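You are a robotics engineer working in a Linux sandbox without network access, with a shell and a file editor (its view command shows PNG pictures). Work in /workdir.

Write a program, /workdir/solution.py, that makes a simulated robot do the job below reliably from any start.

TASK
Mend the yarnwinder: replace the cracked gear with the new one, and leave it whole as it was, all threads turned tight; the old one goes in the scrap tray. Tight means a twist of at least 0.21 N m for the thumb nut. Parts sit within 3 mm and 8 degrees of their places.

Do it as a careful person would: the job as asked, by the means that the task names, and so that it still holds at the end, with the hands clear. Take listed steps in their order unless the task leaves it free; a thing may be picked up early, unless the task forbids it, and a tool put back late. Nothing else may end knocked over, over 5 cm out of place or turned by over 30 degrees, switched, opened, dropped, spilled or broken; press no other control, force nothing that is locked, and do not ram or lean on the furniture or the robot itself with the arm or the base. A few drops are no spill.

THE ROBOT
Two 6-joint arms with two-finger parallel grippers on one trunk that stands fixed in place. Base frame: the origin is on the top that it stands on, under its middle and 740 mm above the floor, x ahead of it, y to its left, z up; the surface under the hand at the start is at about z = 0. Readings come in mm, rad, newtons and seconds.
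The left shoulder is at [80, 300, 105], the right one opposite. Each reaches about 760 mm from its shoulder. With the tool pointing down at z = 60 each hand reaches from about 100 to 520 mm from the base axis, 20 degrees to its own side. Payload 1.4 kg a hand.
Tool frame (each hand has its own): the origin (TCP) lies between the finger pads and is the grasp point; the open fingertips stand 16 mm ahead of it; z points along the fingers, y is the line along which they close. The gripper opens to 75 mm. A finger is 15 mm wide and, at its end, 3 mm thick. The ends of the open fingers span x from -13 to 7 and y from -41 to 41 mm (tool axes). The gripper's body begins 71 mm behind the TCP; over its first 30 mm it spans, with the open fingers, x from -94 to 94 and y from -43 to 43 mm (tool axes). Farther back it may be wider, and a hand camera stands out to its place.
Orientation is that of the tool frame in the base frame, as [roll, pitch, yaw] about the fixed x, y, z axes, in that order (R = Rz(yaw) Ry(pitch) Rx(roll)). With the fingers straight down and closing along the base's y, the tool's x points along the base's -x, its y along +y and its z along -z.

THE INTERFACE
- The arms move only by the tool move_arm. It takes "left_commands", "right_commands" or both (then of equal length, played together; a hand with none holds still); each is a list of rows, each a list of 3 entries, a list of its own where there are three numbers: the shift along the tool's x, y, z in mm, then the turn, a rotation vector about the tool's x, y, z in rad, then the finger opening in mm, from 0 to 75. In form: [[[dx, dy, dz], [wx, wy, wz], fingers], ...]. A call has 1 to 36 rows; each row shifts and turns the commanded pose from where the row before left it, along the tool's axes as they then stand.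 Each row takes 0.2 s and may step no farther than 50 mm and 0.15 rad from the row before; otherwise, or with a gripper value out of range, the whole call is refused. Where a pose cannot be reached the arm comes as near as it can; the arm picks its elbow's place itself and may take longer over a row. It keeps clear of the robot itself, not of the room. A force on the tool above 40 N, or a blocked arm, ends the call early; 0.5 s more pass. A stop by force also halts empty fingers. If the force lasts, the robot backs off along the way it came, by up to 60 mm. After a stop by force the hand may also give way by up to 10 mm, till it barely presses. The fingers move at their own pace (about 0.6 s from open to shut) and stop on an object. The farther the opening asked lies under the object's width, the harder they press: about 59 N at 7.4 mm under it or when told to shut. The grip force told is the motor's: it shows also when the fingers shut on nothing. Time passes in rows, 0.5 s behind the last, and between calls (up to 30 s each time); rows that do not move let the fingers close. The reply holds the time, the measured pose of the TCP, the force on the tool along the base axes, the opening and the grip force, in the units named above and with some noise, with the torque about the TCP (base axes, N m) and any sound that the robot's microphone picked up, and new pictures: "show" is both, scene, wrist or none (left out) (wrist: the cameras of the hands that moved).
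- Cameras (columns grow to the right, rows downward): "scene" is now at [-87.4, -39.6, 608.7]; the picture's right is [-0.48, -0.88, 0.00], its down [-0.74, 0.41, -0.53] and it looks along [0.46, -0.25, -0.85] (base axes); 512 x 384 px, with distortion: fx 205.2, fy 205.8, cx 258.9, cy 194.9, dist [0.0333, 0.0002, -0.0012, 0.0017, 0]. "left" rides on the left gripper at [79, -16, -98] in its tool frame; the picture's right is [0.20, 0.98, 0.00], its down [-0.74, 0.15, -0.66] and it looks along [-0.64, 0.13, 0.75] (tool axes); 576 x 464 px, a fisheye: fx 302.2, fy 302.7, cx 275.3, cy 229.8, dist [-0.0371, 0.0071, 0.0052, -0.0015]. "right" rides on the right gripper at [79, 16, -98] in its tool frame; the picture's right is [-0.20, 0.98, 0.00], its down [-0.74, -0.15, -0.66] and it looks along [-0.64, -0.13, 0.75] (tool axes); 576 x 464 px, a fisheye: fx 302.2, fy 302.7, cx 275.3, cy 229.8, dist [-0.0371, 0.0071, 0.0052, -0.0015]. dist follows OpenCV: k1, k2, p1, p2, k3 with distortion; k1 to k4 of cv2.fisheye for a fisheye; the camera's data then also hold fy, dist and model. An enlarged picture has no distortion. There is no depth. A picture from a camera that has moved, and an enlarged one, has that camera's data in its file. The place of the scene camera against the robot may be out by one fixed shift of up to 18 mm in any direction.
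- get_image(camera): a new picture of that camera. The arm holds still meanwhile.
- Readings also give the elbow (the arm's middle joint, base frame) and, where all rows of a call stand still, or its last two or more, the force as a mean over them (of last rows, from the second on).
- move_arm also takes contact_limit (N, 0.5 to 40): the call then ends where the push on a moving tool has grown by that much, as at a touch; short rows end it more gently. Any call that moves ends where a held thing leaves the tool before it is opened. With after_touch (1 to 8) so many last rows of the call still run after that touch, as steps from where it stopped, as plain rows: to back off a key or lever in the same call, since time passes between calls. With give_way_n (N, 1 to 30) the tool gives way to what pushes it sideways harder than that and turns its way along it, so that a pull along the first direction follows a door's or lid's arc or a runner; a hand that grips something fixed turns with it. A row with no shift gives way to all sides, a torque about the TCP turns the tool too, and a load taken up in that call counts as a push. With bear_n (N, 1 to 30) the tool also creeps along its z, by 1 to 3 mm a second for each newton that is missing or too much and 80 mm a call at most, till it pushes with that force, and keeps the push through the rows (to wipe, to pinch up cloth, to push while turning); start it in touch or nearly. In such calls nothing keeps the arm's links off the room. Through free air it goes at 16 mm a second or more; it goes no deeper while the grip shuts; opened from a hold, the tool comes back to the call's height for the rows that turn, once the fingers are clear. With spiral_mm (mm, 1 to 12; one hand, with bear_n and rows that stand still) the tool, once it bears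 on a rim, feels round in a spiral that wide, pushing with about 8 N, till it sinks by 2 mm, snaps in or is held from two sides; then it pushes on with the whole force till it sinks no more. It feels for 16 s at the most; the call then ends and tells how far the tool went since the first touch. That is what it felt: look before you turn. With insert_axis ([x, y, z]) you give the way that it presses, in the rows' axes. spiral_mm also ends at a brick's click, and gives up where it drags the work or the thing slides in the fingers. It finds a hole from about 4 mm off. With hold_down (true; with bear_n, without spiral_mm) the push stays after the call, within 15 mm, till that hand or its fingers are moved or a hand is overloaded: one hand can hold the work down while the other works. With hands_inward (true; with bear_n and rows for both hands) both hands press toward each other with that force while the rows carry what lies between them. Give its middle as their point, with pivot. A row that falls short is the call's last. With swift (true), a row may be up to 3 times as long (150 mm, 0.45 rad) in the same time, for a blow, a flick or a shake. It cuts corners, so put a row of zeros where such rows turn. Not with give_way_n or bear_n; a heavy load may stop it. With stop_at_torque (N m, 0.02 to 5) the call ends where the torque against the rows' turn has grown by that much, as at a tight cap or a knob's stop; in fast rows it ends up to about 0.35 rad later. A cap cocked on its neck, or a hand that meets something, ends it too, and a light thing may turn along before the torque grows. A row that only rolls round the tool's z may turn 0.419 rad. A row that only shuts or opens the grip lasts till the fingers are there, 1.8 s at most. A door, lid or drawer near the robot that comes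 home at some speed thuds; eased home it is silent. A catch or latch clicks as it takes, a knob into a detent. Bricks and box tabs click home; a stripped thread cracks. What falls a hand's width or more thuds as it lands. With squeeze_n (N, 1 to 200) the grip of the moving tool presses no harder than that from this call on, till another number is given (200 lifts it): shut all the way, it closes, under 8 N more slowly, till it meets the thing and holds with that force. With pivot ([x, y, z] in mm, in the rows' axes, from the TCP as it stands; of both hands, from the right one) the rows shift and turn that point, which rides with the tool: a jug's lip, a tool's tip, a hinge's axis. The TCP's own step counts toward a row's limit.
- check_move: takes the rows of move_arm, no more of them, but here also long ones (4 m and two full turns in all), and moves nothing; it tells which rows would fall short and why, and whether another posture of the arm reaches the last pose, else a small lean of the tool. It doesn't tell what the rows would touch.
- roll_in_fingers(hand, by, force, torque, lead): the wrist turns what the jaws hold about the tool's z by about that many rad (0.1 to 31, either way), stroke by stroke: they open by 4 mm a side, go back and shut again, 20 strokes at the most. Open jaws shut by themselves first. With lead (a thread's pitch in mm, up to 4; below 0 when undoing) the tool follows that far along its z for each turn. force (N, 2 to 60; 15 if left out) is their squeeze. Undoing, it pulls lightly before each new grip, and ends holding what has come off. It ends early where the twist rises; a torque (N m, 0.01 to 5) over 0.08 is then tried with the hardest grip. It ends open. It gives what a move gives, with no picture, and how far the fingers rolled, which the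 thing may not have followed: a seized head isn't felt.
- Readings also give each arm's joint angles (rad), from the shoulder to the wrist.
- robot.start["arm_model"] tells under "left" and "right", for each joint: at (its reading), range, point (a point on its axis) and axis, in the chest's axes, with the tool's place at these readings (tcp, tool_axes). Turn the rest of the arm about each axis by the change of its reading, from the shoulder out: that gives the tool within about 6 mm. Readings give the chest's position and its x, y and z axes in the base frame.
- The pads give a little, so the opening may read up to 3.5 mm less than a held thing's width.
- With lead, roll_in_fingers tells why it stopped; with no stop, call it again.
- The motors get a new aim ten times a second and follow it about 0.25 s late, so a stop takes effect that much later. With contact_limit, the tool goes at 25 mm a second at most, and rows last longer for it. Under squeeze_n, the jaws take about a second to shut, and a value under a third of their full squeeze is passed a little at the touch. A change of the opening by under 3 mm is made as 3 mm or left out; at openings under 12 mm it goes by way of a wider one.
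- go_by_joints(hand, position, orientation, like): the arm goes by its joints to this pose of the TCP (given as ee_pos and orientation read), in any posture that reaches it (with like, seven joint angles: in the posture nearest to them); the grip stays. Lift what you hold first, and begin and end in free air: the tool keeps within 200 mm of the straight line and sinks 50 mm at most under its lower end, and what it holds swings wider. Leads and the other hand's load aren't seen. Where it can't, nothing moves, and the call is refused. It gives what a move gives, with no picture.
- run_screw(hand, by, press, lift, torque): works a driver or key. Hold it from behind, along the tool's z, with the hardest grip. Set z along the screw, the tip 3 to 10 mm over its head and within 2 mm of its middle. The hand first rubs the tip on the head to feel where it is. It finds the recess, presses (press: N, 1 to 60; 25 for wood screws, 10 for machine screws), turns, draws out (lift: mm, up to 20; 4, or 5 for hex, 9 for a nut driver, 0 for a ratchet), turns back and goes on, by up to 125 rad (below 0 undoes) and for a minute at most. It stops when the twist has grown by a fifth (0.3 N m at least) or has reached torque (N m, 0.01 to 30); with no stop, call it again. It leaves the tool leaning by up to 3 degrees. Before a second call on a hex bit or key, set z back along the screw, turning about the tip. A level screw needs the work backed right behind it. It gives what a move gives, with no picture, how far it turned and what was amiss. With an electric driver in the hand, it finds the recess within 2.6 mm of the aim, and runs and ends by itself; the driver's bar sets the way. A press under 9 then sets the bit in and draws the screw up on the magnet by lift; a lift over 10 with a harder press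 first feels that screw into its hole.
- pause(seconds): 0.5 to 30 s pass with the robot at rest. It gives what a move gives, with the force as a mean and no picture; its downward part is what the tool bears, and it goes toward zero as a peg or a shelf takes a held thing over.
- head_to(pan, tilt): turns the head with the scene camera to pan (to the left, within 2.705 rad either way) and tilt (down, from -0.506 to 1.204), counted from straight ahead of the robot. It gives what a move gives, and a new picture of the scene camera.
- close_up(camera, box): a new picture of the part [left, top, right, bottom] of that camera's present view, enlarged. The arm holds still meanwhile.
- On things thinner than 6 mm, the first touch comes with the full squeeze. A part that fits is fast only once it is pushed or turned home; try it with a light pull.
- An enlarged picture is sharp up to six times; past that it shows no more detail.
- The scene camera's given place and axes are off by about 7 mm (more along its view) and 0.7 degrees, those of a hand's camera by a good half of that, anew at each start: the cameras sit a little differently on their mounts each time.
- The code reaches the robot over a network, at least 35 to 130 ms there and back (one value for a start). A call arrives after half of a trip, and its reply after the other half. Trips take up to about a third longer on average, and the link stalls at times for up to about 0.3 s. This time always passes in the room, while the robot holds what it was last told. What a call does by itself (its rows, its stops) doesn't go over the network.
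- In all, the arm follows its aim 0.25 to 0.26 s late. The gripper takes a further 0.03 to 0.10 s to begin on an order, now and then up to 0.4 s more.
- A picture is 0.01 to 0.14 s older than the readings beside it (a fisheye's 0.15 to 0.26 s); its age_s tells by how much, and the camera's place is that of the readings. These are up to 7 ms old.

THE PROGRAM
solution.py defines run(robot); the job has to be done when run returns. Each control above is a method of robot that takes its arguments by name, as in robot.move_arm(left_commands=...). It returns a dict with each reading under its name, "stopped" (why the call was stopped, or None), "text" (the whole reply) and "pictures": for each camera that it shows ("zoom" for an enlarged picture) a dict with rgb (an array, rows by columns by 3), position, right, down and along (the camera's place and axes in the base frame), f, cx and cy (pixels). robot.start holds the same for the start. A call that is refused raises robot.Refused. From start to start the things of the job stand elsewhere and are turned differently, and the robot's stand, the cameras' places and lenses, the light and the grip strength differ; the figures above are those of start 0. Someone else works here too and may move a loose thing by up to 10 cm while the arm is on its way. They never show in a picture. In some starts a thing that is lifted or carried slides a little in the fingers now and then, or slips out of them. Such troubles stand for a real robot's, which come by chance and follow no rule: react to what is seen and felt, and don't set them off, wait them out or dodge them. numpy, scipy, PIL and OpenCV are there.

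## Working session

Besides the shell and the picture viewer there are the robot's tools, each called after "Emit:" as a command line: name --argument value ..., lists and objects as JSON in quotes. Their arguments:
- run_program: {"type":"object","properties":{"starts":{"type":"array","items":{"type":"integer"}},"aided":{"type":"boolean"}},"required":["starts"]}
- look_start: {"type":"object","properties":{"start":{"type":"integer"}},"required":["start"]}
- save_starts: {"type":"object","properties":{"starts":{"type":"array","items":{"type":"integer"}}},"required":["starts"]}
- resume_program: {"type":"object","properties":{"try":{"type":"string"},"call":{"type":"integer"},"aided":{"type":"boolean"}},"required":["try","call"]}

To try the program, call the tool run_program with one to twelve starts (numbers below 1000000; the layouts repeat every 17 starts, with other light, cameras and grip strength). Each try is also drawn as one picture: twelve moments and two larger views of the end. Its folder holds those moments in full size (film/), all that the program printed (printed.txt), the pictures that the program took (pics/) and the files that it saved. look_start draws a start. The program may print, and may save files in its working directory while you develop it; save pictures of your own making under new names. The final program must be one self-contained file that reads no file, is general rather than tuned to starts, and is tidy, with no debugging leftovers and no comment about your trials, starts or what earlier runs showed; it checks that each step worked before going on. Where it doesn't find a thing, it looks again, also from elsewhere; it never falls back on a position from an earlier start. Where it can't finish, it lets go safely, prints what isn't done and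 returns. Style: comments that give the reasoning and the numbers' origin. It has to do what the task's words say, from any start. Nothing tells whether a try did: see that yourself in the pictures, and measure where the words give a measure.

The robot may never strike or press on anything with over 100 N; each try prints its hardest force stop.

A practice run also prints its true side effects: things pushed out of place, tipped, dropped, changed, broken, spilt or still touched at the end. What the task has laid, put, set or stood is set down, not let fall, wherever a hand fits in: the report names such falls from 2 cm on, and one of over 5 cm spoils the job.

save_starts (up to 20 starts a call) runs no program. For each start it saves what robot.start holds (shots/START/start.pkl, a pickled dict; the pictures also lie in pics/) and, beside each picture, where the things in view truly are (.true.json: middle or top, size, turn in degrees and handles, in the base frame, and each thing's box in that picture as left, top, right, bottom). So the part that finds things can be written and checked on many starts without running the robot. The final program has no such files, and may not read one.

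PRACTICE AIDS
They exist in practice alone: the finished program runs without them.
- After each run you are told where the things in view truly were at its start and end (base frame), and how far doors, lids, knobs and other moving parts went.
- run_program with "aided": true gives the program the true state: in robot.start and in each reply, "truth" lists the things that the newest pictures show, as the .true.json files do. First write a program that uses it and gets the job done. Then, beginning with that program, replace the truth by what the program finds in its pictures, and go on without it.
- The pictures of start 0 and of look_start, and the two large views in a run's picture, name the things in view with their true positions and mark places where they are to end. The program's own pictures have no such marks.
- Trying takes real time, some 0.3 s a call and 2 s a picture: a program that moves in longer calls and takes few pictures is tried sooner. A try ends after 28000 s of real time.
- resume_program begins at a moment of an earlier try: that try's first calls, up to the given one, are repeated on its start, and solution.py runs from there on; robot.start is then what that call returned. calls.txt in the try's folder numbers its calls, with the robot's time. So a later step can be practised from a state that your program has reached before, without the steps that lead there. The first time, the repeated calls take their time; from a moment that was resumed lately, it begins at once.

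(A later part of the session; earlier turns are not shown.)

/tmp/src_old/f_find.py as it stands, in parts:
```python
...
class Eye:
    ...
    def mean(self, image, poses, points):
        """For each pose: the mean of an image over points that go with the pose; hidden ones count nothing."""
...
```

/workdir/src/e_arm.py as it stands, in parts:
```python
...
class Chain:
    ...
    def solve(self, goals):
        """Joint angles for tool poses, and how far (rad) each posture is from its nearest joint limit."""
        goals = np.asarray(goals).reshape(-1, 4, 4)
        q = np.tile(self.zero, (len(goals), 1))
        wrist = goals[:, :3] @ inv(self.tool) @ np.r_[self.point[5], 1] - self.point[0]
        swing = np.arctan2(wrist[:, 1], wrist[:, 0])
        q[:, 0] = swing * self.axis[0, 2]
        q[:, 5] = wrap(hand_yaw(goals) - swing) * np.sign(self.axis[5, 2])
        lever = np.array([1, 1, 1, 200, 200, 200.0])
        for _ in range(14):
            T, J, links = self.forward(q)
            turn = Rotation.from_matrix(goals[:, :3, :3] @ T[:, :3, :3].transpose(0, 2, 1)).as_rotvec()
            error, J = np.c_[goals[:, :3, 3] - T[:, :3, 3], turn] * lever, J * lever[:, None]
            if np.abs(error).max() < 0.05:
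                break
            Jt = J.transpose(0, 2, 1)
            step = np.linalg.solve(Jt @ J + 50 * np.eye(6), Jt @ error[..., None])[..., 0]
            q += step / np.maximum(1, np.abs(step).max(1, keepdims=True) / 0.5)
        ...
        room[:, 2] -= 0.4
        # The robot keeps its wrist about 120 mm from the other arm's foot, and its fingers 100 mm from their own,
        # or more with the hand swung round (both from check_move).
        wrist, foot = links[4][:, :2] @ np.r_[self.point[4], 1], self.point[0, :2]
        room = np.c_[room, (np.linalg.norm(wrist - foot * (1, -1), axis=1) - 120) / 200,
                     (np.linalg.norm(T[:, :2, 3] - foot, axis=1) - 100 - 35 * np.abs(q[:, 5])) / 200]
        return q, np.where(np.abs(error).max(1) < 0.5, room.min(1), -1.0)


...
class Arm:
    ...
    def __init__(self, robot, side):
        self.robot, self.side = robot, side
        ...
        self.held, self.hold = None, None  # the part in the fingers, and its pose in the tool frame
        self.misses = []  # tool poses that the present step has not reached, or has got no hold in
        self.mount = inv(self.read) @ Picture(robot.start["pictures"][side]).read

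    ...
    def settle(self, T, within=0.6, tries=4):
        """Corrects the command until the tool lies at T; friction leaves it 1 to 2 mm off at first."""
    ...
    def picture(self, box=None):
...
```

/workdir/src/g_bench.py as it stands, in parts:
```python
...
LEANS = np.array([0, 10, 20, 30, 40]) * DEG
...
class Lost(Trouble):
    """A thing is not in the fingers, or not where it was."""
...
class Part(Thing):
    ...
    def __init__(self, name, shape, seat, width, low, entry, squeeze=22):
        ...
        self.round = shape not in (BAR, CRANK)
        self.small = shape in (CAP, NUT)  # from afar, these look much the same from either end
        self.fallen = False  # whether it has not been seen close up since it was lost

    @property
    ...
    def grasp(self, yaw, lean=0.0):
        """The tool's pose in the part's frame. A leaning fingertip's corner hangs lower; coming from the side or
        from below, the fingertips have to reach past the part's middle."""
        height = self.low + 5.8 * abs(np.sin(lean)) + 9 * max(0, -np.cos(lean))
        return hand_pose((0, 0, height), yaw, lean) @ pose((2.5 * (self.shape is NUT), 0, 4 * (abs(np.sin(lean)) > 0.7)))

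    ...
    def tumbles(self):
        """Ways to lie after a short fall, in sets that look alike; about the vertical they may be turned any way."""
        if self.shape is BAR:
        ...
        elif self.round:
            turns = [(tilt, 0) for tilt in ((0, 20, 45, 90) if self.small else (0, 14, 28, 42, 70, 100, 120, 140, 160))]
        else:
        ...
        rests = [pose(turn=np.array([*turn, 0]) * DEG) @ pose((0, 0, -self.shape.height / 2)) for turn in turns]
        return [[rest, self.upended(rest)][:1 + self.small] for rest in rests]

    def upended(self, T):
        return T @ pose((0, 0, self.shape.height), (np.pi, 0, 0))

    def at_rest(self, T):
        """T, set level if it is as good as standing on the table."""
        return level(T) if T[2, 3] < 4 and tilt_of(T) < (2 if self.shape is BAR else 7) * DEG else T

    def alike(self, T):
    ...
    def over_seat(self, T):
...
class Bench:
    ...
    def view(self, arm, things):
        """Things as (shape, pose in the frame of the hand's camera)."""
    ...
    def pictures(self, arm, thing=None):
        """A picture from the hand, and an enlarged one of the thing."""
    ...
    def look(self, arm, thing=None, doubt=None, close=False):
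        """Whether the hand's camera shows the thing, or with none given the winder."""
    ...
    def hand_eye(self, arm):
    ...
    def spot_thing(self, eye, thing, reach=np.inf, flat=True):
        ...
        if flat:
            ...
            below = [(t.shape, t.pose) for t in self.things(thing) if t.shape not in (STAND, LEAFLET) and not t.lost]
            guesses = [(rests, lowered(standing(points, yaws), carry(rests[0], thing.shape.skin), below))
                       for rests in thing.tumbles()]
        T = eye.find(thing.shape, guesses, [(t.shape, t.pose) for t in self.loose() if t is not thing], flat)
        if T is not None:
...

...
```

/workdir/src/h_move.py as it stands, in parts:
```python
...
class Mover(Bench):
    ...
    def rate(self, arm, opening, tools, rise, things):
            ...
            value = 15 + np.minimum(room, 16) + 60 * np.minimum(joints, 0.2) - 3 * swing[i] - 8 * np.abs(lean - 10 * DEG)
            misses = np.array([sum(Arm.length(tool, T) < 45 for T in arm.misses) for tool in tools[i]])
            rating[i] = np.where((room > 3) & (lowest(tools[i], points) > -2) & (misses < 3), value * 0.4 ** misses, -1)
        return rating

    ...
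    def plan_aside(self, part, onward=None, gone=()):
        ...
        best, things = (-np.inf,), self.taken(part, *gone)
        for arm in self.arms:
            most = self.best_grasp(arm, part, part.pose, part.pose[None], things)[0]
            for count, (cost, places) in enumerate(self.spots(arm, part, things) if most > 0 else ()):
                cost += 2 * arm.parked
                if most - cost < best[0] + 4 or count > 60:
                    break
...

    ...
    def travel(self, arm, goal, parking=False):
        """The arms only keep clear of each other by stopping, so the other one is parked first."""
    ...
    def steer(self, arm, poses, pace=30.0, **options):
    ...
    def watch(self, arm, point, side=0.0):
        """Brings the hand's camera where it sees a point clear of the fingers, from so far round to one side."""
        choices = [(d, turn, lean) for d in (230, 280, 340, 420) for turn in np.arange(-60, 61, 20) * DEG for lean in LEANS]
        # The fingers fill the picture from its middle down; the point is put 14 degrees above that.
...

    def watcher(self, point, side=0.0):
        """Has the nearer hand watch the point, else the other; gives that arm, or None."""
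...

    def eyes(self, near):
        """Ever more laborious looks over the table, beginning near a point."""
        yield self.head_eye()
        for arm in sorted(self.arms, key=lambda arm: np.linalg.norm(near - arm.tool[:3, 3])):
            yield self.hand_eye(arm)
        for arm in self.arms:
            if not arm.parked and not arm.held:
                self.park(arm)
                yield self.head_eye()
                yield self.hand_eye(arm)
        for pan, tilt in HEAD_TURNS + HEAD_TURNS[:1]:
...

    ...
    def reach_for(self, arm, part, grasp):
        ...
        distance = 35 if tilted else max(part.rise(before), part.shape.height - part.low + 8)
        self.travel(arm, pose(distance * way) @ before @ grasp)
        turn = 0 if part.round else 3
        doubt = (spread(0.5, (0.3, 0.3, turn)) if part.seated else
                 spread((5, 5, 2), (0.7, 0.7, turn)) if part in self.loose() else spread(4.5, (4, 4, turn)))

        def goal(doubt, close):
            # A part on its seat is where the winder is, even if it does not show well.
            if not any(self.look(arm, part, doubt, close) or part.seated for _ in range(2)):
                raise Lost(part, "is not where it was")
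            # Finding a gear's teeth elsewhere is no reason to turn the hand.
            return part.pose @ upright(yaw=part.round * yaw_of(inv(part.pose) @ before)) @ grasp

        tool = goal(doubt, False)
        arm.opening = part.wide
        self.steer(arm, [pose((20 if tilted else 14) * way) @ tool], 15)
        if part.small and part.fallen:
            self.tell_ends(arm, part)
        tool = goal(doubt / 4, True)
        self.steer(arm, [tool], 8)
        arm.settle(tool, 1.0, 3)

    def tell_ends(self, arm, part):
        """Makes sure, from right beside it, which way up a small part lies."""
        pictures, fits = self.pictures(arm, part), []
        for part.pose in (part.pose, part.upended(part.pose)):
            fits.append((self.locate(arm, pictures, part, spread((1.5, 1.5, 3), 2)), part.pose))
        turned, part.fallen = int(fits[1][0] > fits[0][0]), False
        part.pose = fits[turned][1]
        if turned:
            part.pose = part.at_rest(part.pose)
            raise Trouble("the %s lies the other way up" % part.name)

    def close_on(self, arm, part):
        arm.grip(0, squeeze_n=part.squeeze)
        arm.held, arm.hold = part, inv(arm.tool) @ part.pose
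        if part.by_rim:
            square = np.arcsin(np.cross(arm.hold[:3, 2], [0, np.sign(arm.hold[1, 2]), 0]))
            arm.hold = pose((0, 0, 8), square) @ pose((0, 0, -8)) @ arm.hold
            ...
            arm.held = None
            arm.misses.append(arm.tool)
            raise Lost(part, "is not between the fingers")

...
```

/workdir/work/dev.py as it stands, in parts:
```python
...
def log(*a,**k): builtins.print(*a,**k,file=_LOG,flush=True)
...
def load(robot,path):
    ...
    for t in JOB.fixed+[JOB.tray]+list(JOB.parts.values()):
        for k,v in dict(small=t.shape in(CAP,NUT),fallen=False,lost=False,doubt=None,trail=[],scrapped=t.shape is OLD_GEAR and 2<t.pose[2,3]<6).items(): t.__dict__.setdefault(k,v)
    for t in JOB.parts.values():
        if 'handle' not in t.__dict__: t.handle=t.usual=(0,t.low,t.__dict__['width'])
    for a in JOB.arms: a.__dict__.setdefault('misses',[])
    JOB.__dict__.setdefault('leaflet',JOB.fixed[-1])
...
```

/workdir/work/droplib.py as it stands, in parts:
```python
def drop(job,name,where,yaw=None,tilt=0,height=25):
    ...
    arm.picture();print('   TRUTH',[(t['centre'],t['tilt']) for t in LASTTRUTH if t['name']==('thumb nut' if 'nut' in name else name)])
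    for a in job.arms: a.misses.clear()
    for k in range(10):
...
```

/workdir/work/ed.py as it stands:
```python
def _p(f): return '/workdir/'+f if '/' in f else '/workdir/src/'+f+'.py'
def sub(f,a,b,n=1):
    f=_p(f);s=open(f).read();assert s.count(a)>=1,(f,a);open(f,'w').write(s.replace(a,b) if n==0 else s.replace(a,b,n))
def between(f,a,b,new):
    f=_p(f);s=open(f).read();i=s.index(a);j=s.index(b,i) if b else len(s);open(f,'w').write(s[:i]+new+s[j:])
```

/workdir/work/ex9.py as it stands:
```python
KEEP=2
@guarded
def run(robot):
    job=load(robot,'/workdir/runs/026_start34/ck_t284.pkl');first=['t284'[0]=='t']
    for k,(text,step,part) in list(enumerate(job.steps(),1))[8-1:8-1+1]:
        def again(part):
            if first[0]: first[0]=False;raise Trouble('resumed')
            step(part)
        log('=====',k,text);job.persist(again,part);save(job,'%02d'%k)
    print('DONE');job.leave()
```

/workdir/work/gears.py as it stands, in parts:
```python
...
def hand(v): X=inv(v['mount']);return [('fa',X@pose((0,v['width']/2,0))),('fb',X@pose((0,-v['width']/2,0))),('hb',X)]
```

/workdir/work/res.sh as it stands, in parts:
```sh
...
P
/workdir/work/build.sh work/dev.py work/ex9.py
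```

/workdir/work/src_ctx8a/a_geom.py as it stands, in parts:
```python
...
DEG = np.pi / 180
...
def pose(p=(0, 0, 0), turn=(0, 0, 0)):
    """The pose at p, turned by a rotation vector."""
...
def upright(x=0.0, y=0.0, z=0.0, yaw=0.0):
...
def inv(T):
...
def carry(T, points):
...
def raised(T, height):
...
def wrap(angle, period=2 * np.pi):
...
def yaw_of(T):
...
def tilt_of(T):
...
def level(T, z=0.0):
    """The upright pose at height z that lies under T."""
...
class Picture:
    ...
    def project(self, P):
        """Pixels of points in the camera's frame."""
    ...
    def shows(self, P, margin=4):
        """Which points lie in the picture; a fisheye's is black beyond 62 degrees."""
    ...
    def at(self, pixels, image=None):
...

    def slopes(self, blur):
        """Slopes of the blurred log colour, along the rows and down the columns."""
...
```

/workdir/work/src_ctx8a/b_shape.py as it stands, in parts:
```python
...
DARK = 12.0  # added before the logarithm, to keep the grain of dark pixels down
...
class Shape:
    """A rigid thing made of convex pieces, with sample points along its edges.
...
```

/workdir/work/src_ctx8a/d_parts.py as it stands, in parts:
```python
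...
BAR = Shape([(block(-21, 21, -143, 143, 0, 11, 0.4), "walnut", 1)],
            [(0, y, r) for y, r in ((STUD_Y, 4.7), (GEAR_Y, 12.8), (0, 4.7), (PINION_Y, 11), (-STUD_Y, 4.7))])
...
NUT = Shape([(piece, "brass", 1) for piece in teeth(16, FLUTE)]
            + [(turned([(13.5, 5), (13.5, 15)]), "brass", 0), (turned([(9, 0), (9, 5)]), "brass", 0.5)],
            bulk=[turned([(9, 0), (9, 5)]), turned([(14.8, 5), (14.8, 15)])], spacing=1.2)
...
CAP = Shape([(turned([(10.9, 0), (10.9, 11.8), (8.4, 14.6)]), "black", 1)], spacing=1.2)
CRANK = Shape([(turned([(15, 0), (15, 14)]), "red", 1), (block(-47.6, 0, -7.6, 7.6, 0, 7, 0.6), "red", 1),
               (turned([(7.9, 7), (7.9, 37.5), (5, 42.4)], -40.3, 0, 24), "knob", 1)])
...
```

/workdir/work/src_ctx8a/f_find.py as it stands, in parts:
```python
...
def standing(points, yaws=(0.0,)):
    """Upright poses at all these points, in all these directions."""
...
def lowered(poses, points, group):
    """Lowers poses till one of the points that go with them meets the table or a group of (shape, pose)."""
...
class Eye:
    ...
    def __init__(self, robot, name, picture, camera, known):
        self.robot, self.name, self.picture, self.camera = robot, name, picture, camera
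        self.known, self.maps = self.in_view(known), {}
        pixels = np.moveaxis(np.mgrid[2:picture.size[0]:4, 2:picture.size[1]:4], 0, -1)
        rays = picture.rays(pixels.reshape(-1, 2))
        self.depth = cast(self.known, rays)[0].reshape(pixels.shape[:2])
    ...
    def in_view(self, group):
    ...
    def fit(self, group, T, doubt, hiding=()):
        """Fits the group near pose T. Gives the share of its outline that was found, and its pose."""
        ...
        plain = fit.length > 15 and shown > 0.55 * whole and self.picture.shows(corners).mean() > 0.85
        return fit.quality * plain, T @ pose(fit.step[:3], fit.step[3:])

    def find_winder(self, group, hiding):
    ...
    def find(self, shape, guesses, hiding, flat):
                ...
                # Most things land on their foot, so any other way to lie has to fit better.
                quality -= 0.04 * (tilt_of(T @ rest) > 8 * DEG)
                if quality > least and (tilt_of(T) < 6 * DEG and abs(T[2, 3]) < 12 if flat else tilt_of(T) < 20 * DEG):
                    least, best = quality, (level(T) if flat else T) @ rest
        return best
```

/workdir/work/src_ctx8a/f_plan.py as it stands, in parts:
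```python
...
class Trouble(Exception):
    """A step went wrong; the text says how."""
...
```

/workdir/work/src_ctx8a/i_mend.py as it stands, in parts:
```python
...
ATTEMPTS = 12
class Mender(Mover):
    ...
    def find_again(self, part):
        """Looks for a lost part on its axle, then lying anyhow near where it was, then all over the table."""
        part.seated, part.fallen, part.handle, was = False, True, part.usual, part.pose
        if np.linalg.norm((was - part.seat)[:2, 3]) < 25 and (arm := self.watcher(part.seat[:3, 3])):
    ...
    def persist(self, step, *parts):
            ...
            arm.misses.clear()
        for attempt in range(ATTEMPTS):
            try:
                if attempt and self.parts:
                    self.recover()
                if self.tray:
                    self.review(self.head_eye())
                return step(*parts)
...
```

View /workdir/work/a.png

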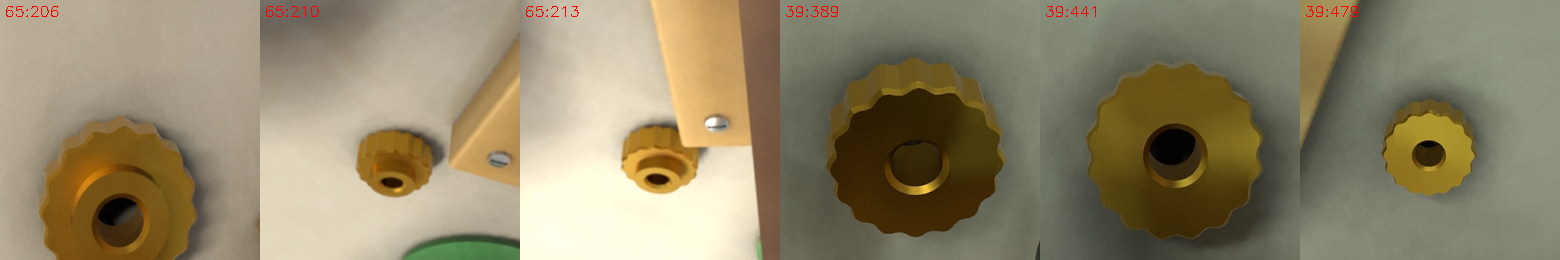

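```bash
cd /workdir; python3 - <<'E'
exec(open('/workdir/work/ed.py').read())
# own-foot limit fades with height
sub('e_arm','''        # The robot keeps its wrist about 120 mm from the other arm's foot, and its fingers 100 mm from their own,
        # or more with the hand swung round (both from check_move).
        wrist, foot = links[4][:, :2] @ np.r_[self.point[4], 1], self.point[0, :2]
        room = np.c_[room, (np.linalg.norm(wrist - foot * (1, -1), axis=1) - 120) / 200,
                     (np.linalg.norm(T[:, :2, 3] - foot, axis=1) - 100 - 35 * np.abs(q[:, 5])) / 200]
''','''        # The robot keeps its wrist about 120 mm from the other arm's foot. Low down, it keeps its fingers 100 mm
        # from their own, and more with the hand swung round (both as check_move tells).
        wrist, foot = links[4][:, :2] @ np.r_[self.point[4], 1], self.point[0, :2]
        least = 100 + 35 * np.abs(q[:, 5]) - 0.7 * np.maximum(0, T[:, 2, 3] - 70)
        room = np.c_[room, (np.hypot(*(wrist - foot * (1, -1)).T) - 120) / 200, (np.hypot(*(T[:, :2, 3] - foot).T) - least) / 200]
''')
# glimpses
sub('f_find','''        self.known, self.maps = self.in_view(known), {}
''','''        self.known, self.maps = self.in_view(known), {}
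        self.glimpse = None  # where a thing seemed to be, though too little of it showed
''')
sub('f_find','''        return fit.quality * plain, T @ pose(fit.step[:3], fit.step[3:])
''','''        T = T @ pose(fit.step[:3], fit.step[3:])
        if self.glimpse is None and fit.quality > 0.6 and fit.length > 15 and not plain:
            self.glimpse = T[:3, 3]
        return fit.quality * plain, T
''')
sub('f_find','''                quality -= 0.04 * (tilt_of(T @ rest) > 8 * DEG)
''','''                quality -= 0.04 * (tilt_of(T @ rest) > 8 * DEG)
                # A short cylinder has much the same outline at many tilts, but comes to rest on an end or its side.
                quality -= 0.15 * (shape in BORED and abs(wrap(tilt_of(T @ rest), 90 * DEG)) > 12 * DEG)
''')
sub('d_parts','''CRANK = Shape(''','''# These two have much the same outline from either end: the height of that outline's middle, and the heights of
# the bore's mouth at the foot and at the top.
BORED = {NUT: (10, 0, 15), CAP: (7.3, 0, None)}
CRANK = Shape(''')
sub('g_bench','''        self.small = shape in (CAP, NUT)  # from afar, these look much the same from either end
        self.fallen = False  # whether it has not been seen close up since it was lost
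''','''        self.unsure = False  # whether it may lie the other way up than it seems to
''')
sub('g_bench','''from below, the fingertips have to reach past the part's middle."""
        height = self.low + 5.8 * abs(np.sin(lean)) + 9 * max(0, -np.cos(lean))
''','''from below, the fingertips have to reach past the part's middle."""
        height = self.low + 5.8 * (abs(np.sin(lean)) if np.cos(lean) > 0 else 1)
''')
sub('g_bench','((0, 20, 45, 90) if self.small else','((0, 20, 45, 90) if self.shape in BORED else')
sub('g_bench','''        return [[rest, self.upended(rest)][:1 + self.small] for rest in rests]

    def upended(self, T):
        return T @ pose((0, 0, self.shape.height), (np.pi, 0, 0))

    def at_rest(self, T):
        """T, set level if it is as good as standing on the table."""
        return level(T) if T[2, 3] < 4 and tilt_of(T) < (2 if self.shape is BAR else 7) * DEG else T
''','''        if self.shape in BORED:
            rests += [rest @ pose((0, 0, self.shape.height), (np.pi, 0, 0)) for rest in rests]
        return rests

    def at_rest(self, T):
        """T, set level if it is as good as standing on the table, and else raised out of the table."""
        if T[2, 3] < 4 + 3 * (self.shape is NUT) and tilt_of(T) < (2 if self.shape is BAR else 7) * DEG:
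            return level(T)
        return raised(T, max(0, -carry(T, self.shape.corners)[:, 2].min()))
''')
sub('g_bench','"""Ways to lie after a short fall, in sets that look alike; about the vertical they may be turned any way."""','"""Ways to lie after a short fall; about the vertical they may be turned any way."""')
sub('g_bench','''            guesses = [(rests, lowered(standing(points, yaws), carry(rests[0], thing.shape.skin), below))
                       for rests in thing.tumbles()]
''','''            guesses = [([rest], lowered(standing(points, yaws), carry(rest, thing.shape.skin), below)) for rest in thing.tumbles()]
''')
# reach_for
between('h_move','''        def goal(doubt, close):''','''    def close_on''','''        def goal(doubt, close):
            # A part on its axle is where the winder is, even if it does not show well.
            if not any(self.look(arm, part, doubt, close) or part.over_seat(before) for close in (close, True)):
                raise Lost(part, "is not where it was")
            # Finding a gear's teeth elsewhere is no reason to turn the hand.
            return part.pose @ upright(yaw=part.round * yaw_of(inv(part.pose) @ before)) @ grasp

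        tool = goal(doubt, False)
        arm.opening = part.wide
        self.steer(arm, [pose((20 if tilted else 14) * way) @ tool], 15)
        tool = goal(doubt / 4, True)
        if part.unsure:
            self.tell_ends(arm, part)
        self.steer(arm, [tool], 8)
        arm.settle(tool, 1.0, 3)

    def tell_ends(self, arm, part):
        """Makes sure, from right beside it, which way up a cap or nut lies: by where the mouth of its bore shows."""
        picture, (middle, *mouths) = self.pictures(arm, part)[1], BORED[part.shape]
        upended = pose((0, 0, 2 * middle), (np.pi, 0, 0))
        (_, T), = self.view(arm, [part])
        # The top is toward the camera as the part seems to lie, or else as it would lie upended.
        top = int(inv(T)[2, 3] > middle)
        shown = [0.12 if z is None else picture.ring_strength(U @ pose((0, 0, z)), 3.4, 5.4)
                 for U, z in ((T, mouths[top]), (T @ upended, mouths[1 - top]))]
        log('RING',part.name,top,shown)
        part.unsure = False
        if shown[1] > shown[0]:
            part.pose = part.at_rest(part.pose @ upended)
            raise Trouble("the %s lies the other way up" % part.name)

''')
sub('h_move','''        self.travel(arm, pose(distance * way) @ before @ grasp)
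''','''        self.travel(arm, pose(distance * way) @ before @ grasp)
        arm.tried.append(before @ grasp)
''')
sub('h_move','''            arm.misses.append(arm.tool)
''','')
sub('h_move','arm.misses','arm.tried',0)
sub('h_move','misses = np.array','tries = np.array');sub('h_move','(misses < 3), value * 0.4 ** misses','(tries < 3), value * 0.4 ** tries')
sub('e_arm','self.misses = []  # tool poses that the present step has not reached, or has got no hold in','self.tried = []  # tool poses that the present step has missed or gripped in; another go is better made otherwise')
sub('a_geom','''    def slopes(self, blur):''','''    def ring_strength(self, T, inner, outer):
        """How plainly a ring shows between two radii round the z axis of T (in the camera's frame): the change of
        log brightness across it that three quarters of its length reach."""
        angle, radius = np.meshgrid(np.arange(0, 360, 6) * DEG, np.linspace(inner, outer, 9))
        points = np.stack([radius * np.cos(angle), radius * np.sin(angle), 0 * radius], -1)
        grey = cv2.GaussianBlur(np.log(self.rgb.mean(2) + DARK), (0, 0), 1.2)
        return np.percentile(np.ptp(self.at(self.project(carry(T, points)), grey), axis=0), 25)

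    def slopes(self, blur):''')
sub('i_mend','part.seated, part.fallen, part.handle, was = False, True, part.usual, part.pose','part.seated, part.unsure, part.handle, was = False, part.shape in BORED, part.usual, part.pose')
sub('i_mend','''        for arm in self.arms:
            arm.misses.clear()
        for attempt in range(ATTEMPTS):
            try:
''','''        for attempt in range(ATTEMPTS):
            if attempt % 6 == 0:
                for arm in self.arms:
                    arm.tried.clear()
            try:
''')
# watch and eyes
sub('h_move','for turn in np.arange(-60, 61, 20) * DEG for lean in LEANS]','for turn in np.arange(-100, 101, 20) * DEG for lean in LEANS]')
sub('h_move','''    def eyes(self, near):
        """Ever more laborious looks over the table, beginning near a point."""
''','''    def eyes(self, near):
        """Looks over the table, with a closer one wherever the thing that is sought seemed to be."""
        for eye in self.rounds(near):
            yield eye
            if eye.glimpse is not None and (arm := self.watcher(eye.glimpse)):
                yield self.hand_eye(arm)

    def rounds(self, near):
        """Ever more laborious looks, beginning near a point."""
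''')
sub('work/dev.py',"dict(small=t.shape in(CAP,NUT),fallen=False,","dict(unsure=False,")
sub('work/dev.py',"a.__dict__.setdefault('misses',[])","a.__dict__.setdefault('tried',[])")
sub('work/droplib.py',"a.misses","a.tried")
E
grep -n "small\|fallen\|misses\|upended" src/*.py; sed -n '/def pick_up_fallen/,/def let_go/p' src/h_move.py
```

```text
src/g_bench.py:8:# Where else a fallen part can be taken, as (x, z, width): across something round, and by the faces of its wheel.
src/g_bench.py:65:        """Makes each place where the fallen part can be taken its handle in turn, and gives the grasps there."""
src/h_move.py:219:        upended = pose((0, 0, 2 * middle), (np.pi, 0, 0))
src/h_move.py:221:        # The top is toward the camera as the part seems to lie, or else as it would lie upended.
src/h_move.py:224:                 for U, z in ((T, mouths[top]), (T @ upended, mouths[1 - top]))]
src/h_move.py:228:            part.pose = part.at_rest(part.pose @ upended)
src/h_move.py:320:    def pick_up_fallen(self, part):
src/i_mend.py:14:# A part that has fallen on its head takes five goes to be found and stood up again.
src/i_mend.py:281:        """Twists on in small steps till the torque shows at rest; the wrist gives 1 degree for 0.12 N m."""
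src/i_mend.py:313:                self.pick_up_fallen(part)
    def pick_up_fallen(self, part):
        """Takes a part that lies askew as nearly from its top as a hand can, and stands it on the table."""
        plans = []
        for grasps in part.handles():
            grasps = grasps[(part.pose @ grasps)[:, 2, 2] < -np.cos(55 * DEG)]
            for arm in self.arms if len(grasps) else ():
                rating = self.rate(arm, part.wide, part.pose @ grasps, part.rise(part.pose), self.things(part))
                askew = np.maximum(np.arccos(-grasps[:, 2, 2] * (not part.by_rim)), 20 * DEG)
                value = np.minimum(rating, 25) + rating / 100 - 25 * askew + 3 * (part.handle == part.usual)
                plans += [(value[k], arm, part.handle, grasps[k]) for k in np.flatnonzero(rating > 0)]
        if not plans:
            return self.drag(part)
        _, arm, part.handle, grasp = max(plans, key=lambda plan: plan[0])
        self.pick(arm, part, grasp)
        self.set_aside(arm)

    def drag(self, part):
        """Presses the shut fingertips on a part that no hand can take, and draws it toward the open table."""
        things = self.things(part)
        steps = np.array([carry(upright(yaw=yaw), (40, 0, 0)) for yaw in YAWS])
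        now, soon, then = (clearance(standing(share * steps) @ part.pose, part.shape.skin, things, 60.0) for share in (0, 0.3, 1))
        # Within some 230 mm of an arm's foot, the hands have little choice of poses.
        feet = np.minimum.reduce([np.hypot(*(steps + part.pose[:3, 3] - arm.chain.point[0])[:, :2].T) for arm in self.arms])
        step = steps[(then + np.minimum(feet, 230) + 10 * np.minimum(soon - now, 4)).argmax()]
        tops = top_view([(part.shape, part.pose)])[0]
        top = tops[np.linalg.norm(tops - tops.mean(0), axis=1).argmin()]
        tools, plans = np.array([hand_pose(top, yaw, lean) for yaw in YAWS for lean in LEANS[:3]]), []
        for arm in self.arms:
            rating = np.minimum(*(self.rate(arm, 0, T @ tools, 35, things) for T in (np.eye(4), pose(step))))
            plans.append((rating.max(), arm, tools[rating.argmax()]))
        value, arm, tool = max(plans, key=lambda plan: plan[0])
        if value < 0:
            raise Trouble("no hand can reach the %s where it lies" % part.name)
        self.travel(arm, raised(tool, 35))
        before = part.pose
        self.look(arm, part, spread(3, 2))
        arm.grip(0, squeeze_n=10)
        self.steer(arm, [raised(part.pose @ inv(before) @ tool, 6)], 10)
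        arm.shift([0, 0, -18], 2, rest=0, contact_limit=5)
        # The soft arm lags by about 2 mm for each newton of drag, so the press is kept light.
        arm.bear(4, [arm.offset(share * step) for share in eased(10)], rest=4)
        self.rise(arm, 40)
        part.pose = pose(step) @ part.pose
        raise Lost(part, "had to be drawn into the open")

    def let_go(self, arm):
```

```bash
cd /workdir; wc -l src/*.py; cat work/build.sh; cat work/res.sh
```

```text
   170 src/a_geom.py
   236 src/b_shape.py
   101 src/c_fit.py
    85 src/d_parts.py
   275 src/e_arm.py
   209 src/f_find.py
    99 src/f_plan.py
   343 src/g_bench.py
   383 src/h_move.py
   416 src/i_mend.py
  2317 total
#!/bin/bash
cd /workdir; cat src/*.py "$@" > solution.py; python3 -c "compile(open('solution.py').read(),'solution.py','exec')"
#!/bin/bash
# res.sh RUN CK STEPNO COUNT : builds a solution that resumes at a checkpoint (CK t### = begins with recover); STEPNO as in '===== N'
cat > /workdir/work/ex9.py <<P
KEEP=2
@guarded
def run(robot):
    job=load(robot,'/workdir/runs/$1/ck_$2.pkl');first=['$2'[0]=='t']
    for k,(text,step,part) in list(enumerate(job.steps(),1))[$3-1:$3-1+$4]:
        def again(part):
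            if first[0]: first[0]=False;raise Trouble('resumed')
            step(part)
        log('=====',k,text);job.persist(again,part);save(job,'%02d'%k)
    print('DONE');job.leave()
P
/workdir/work/build.sh work/dev.py work/ex9.py
```

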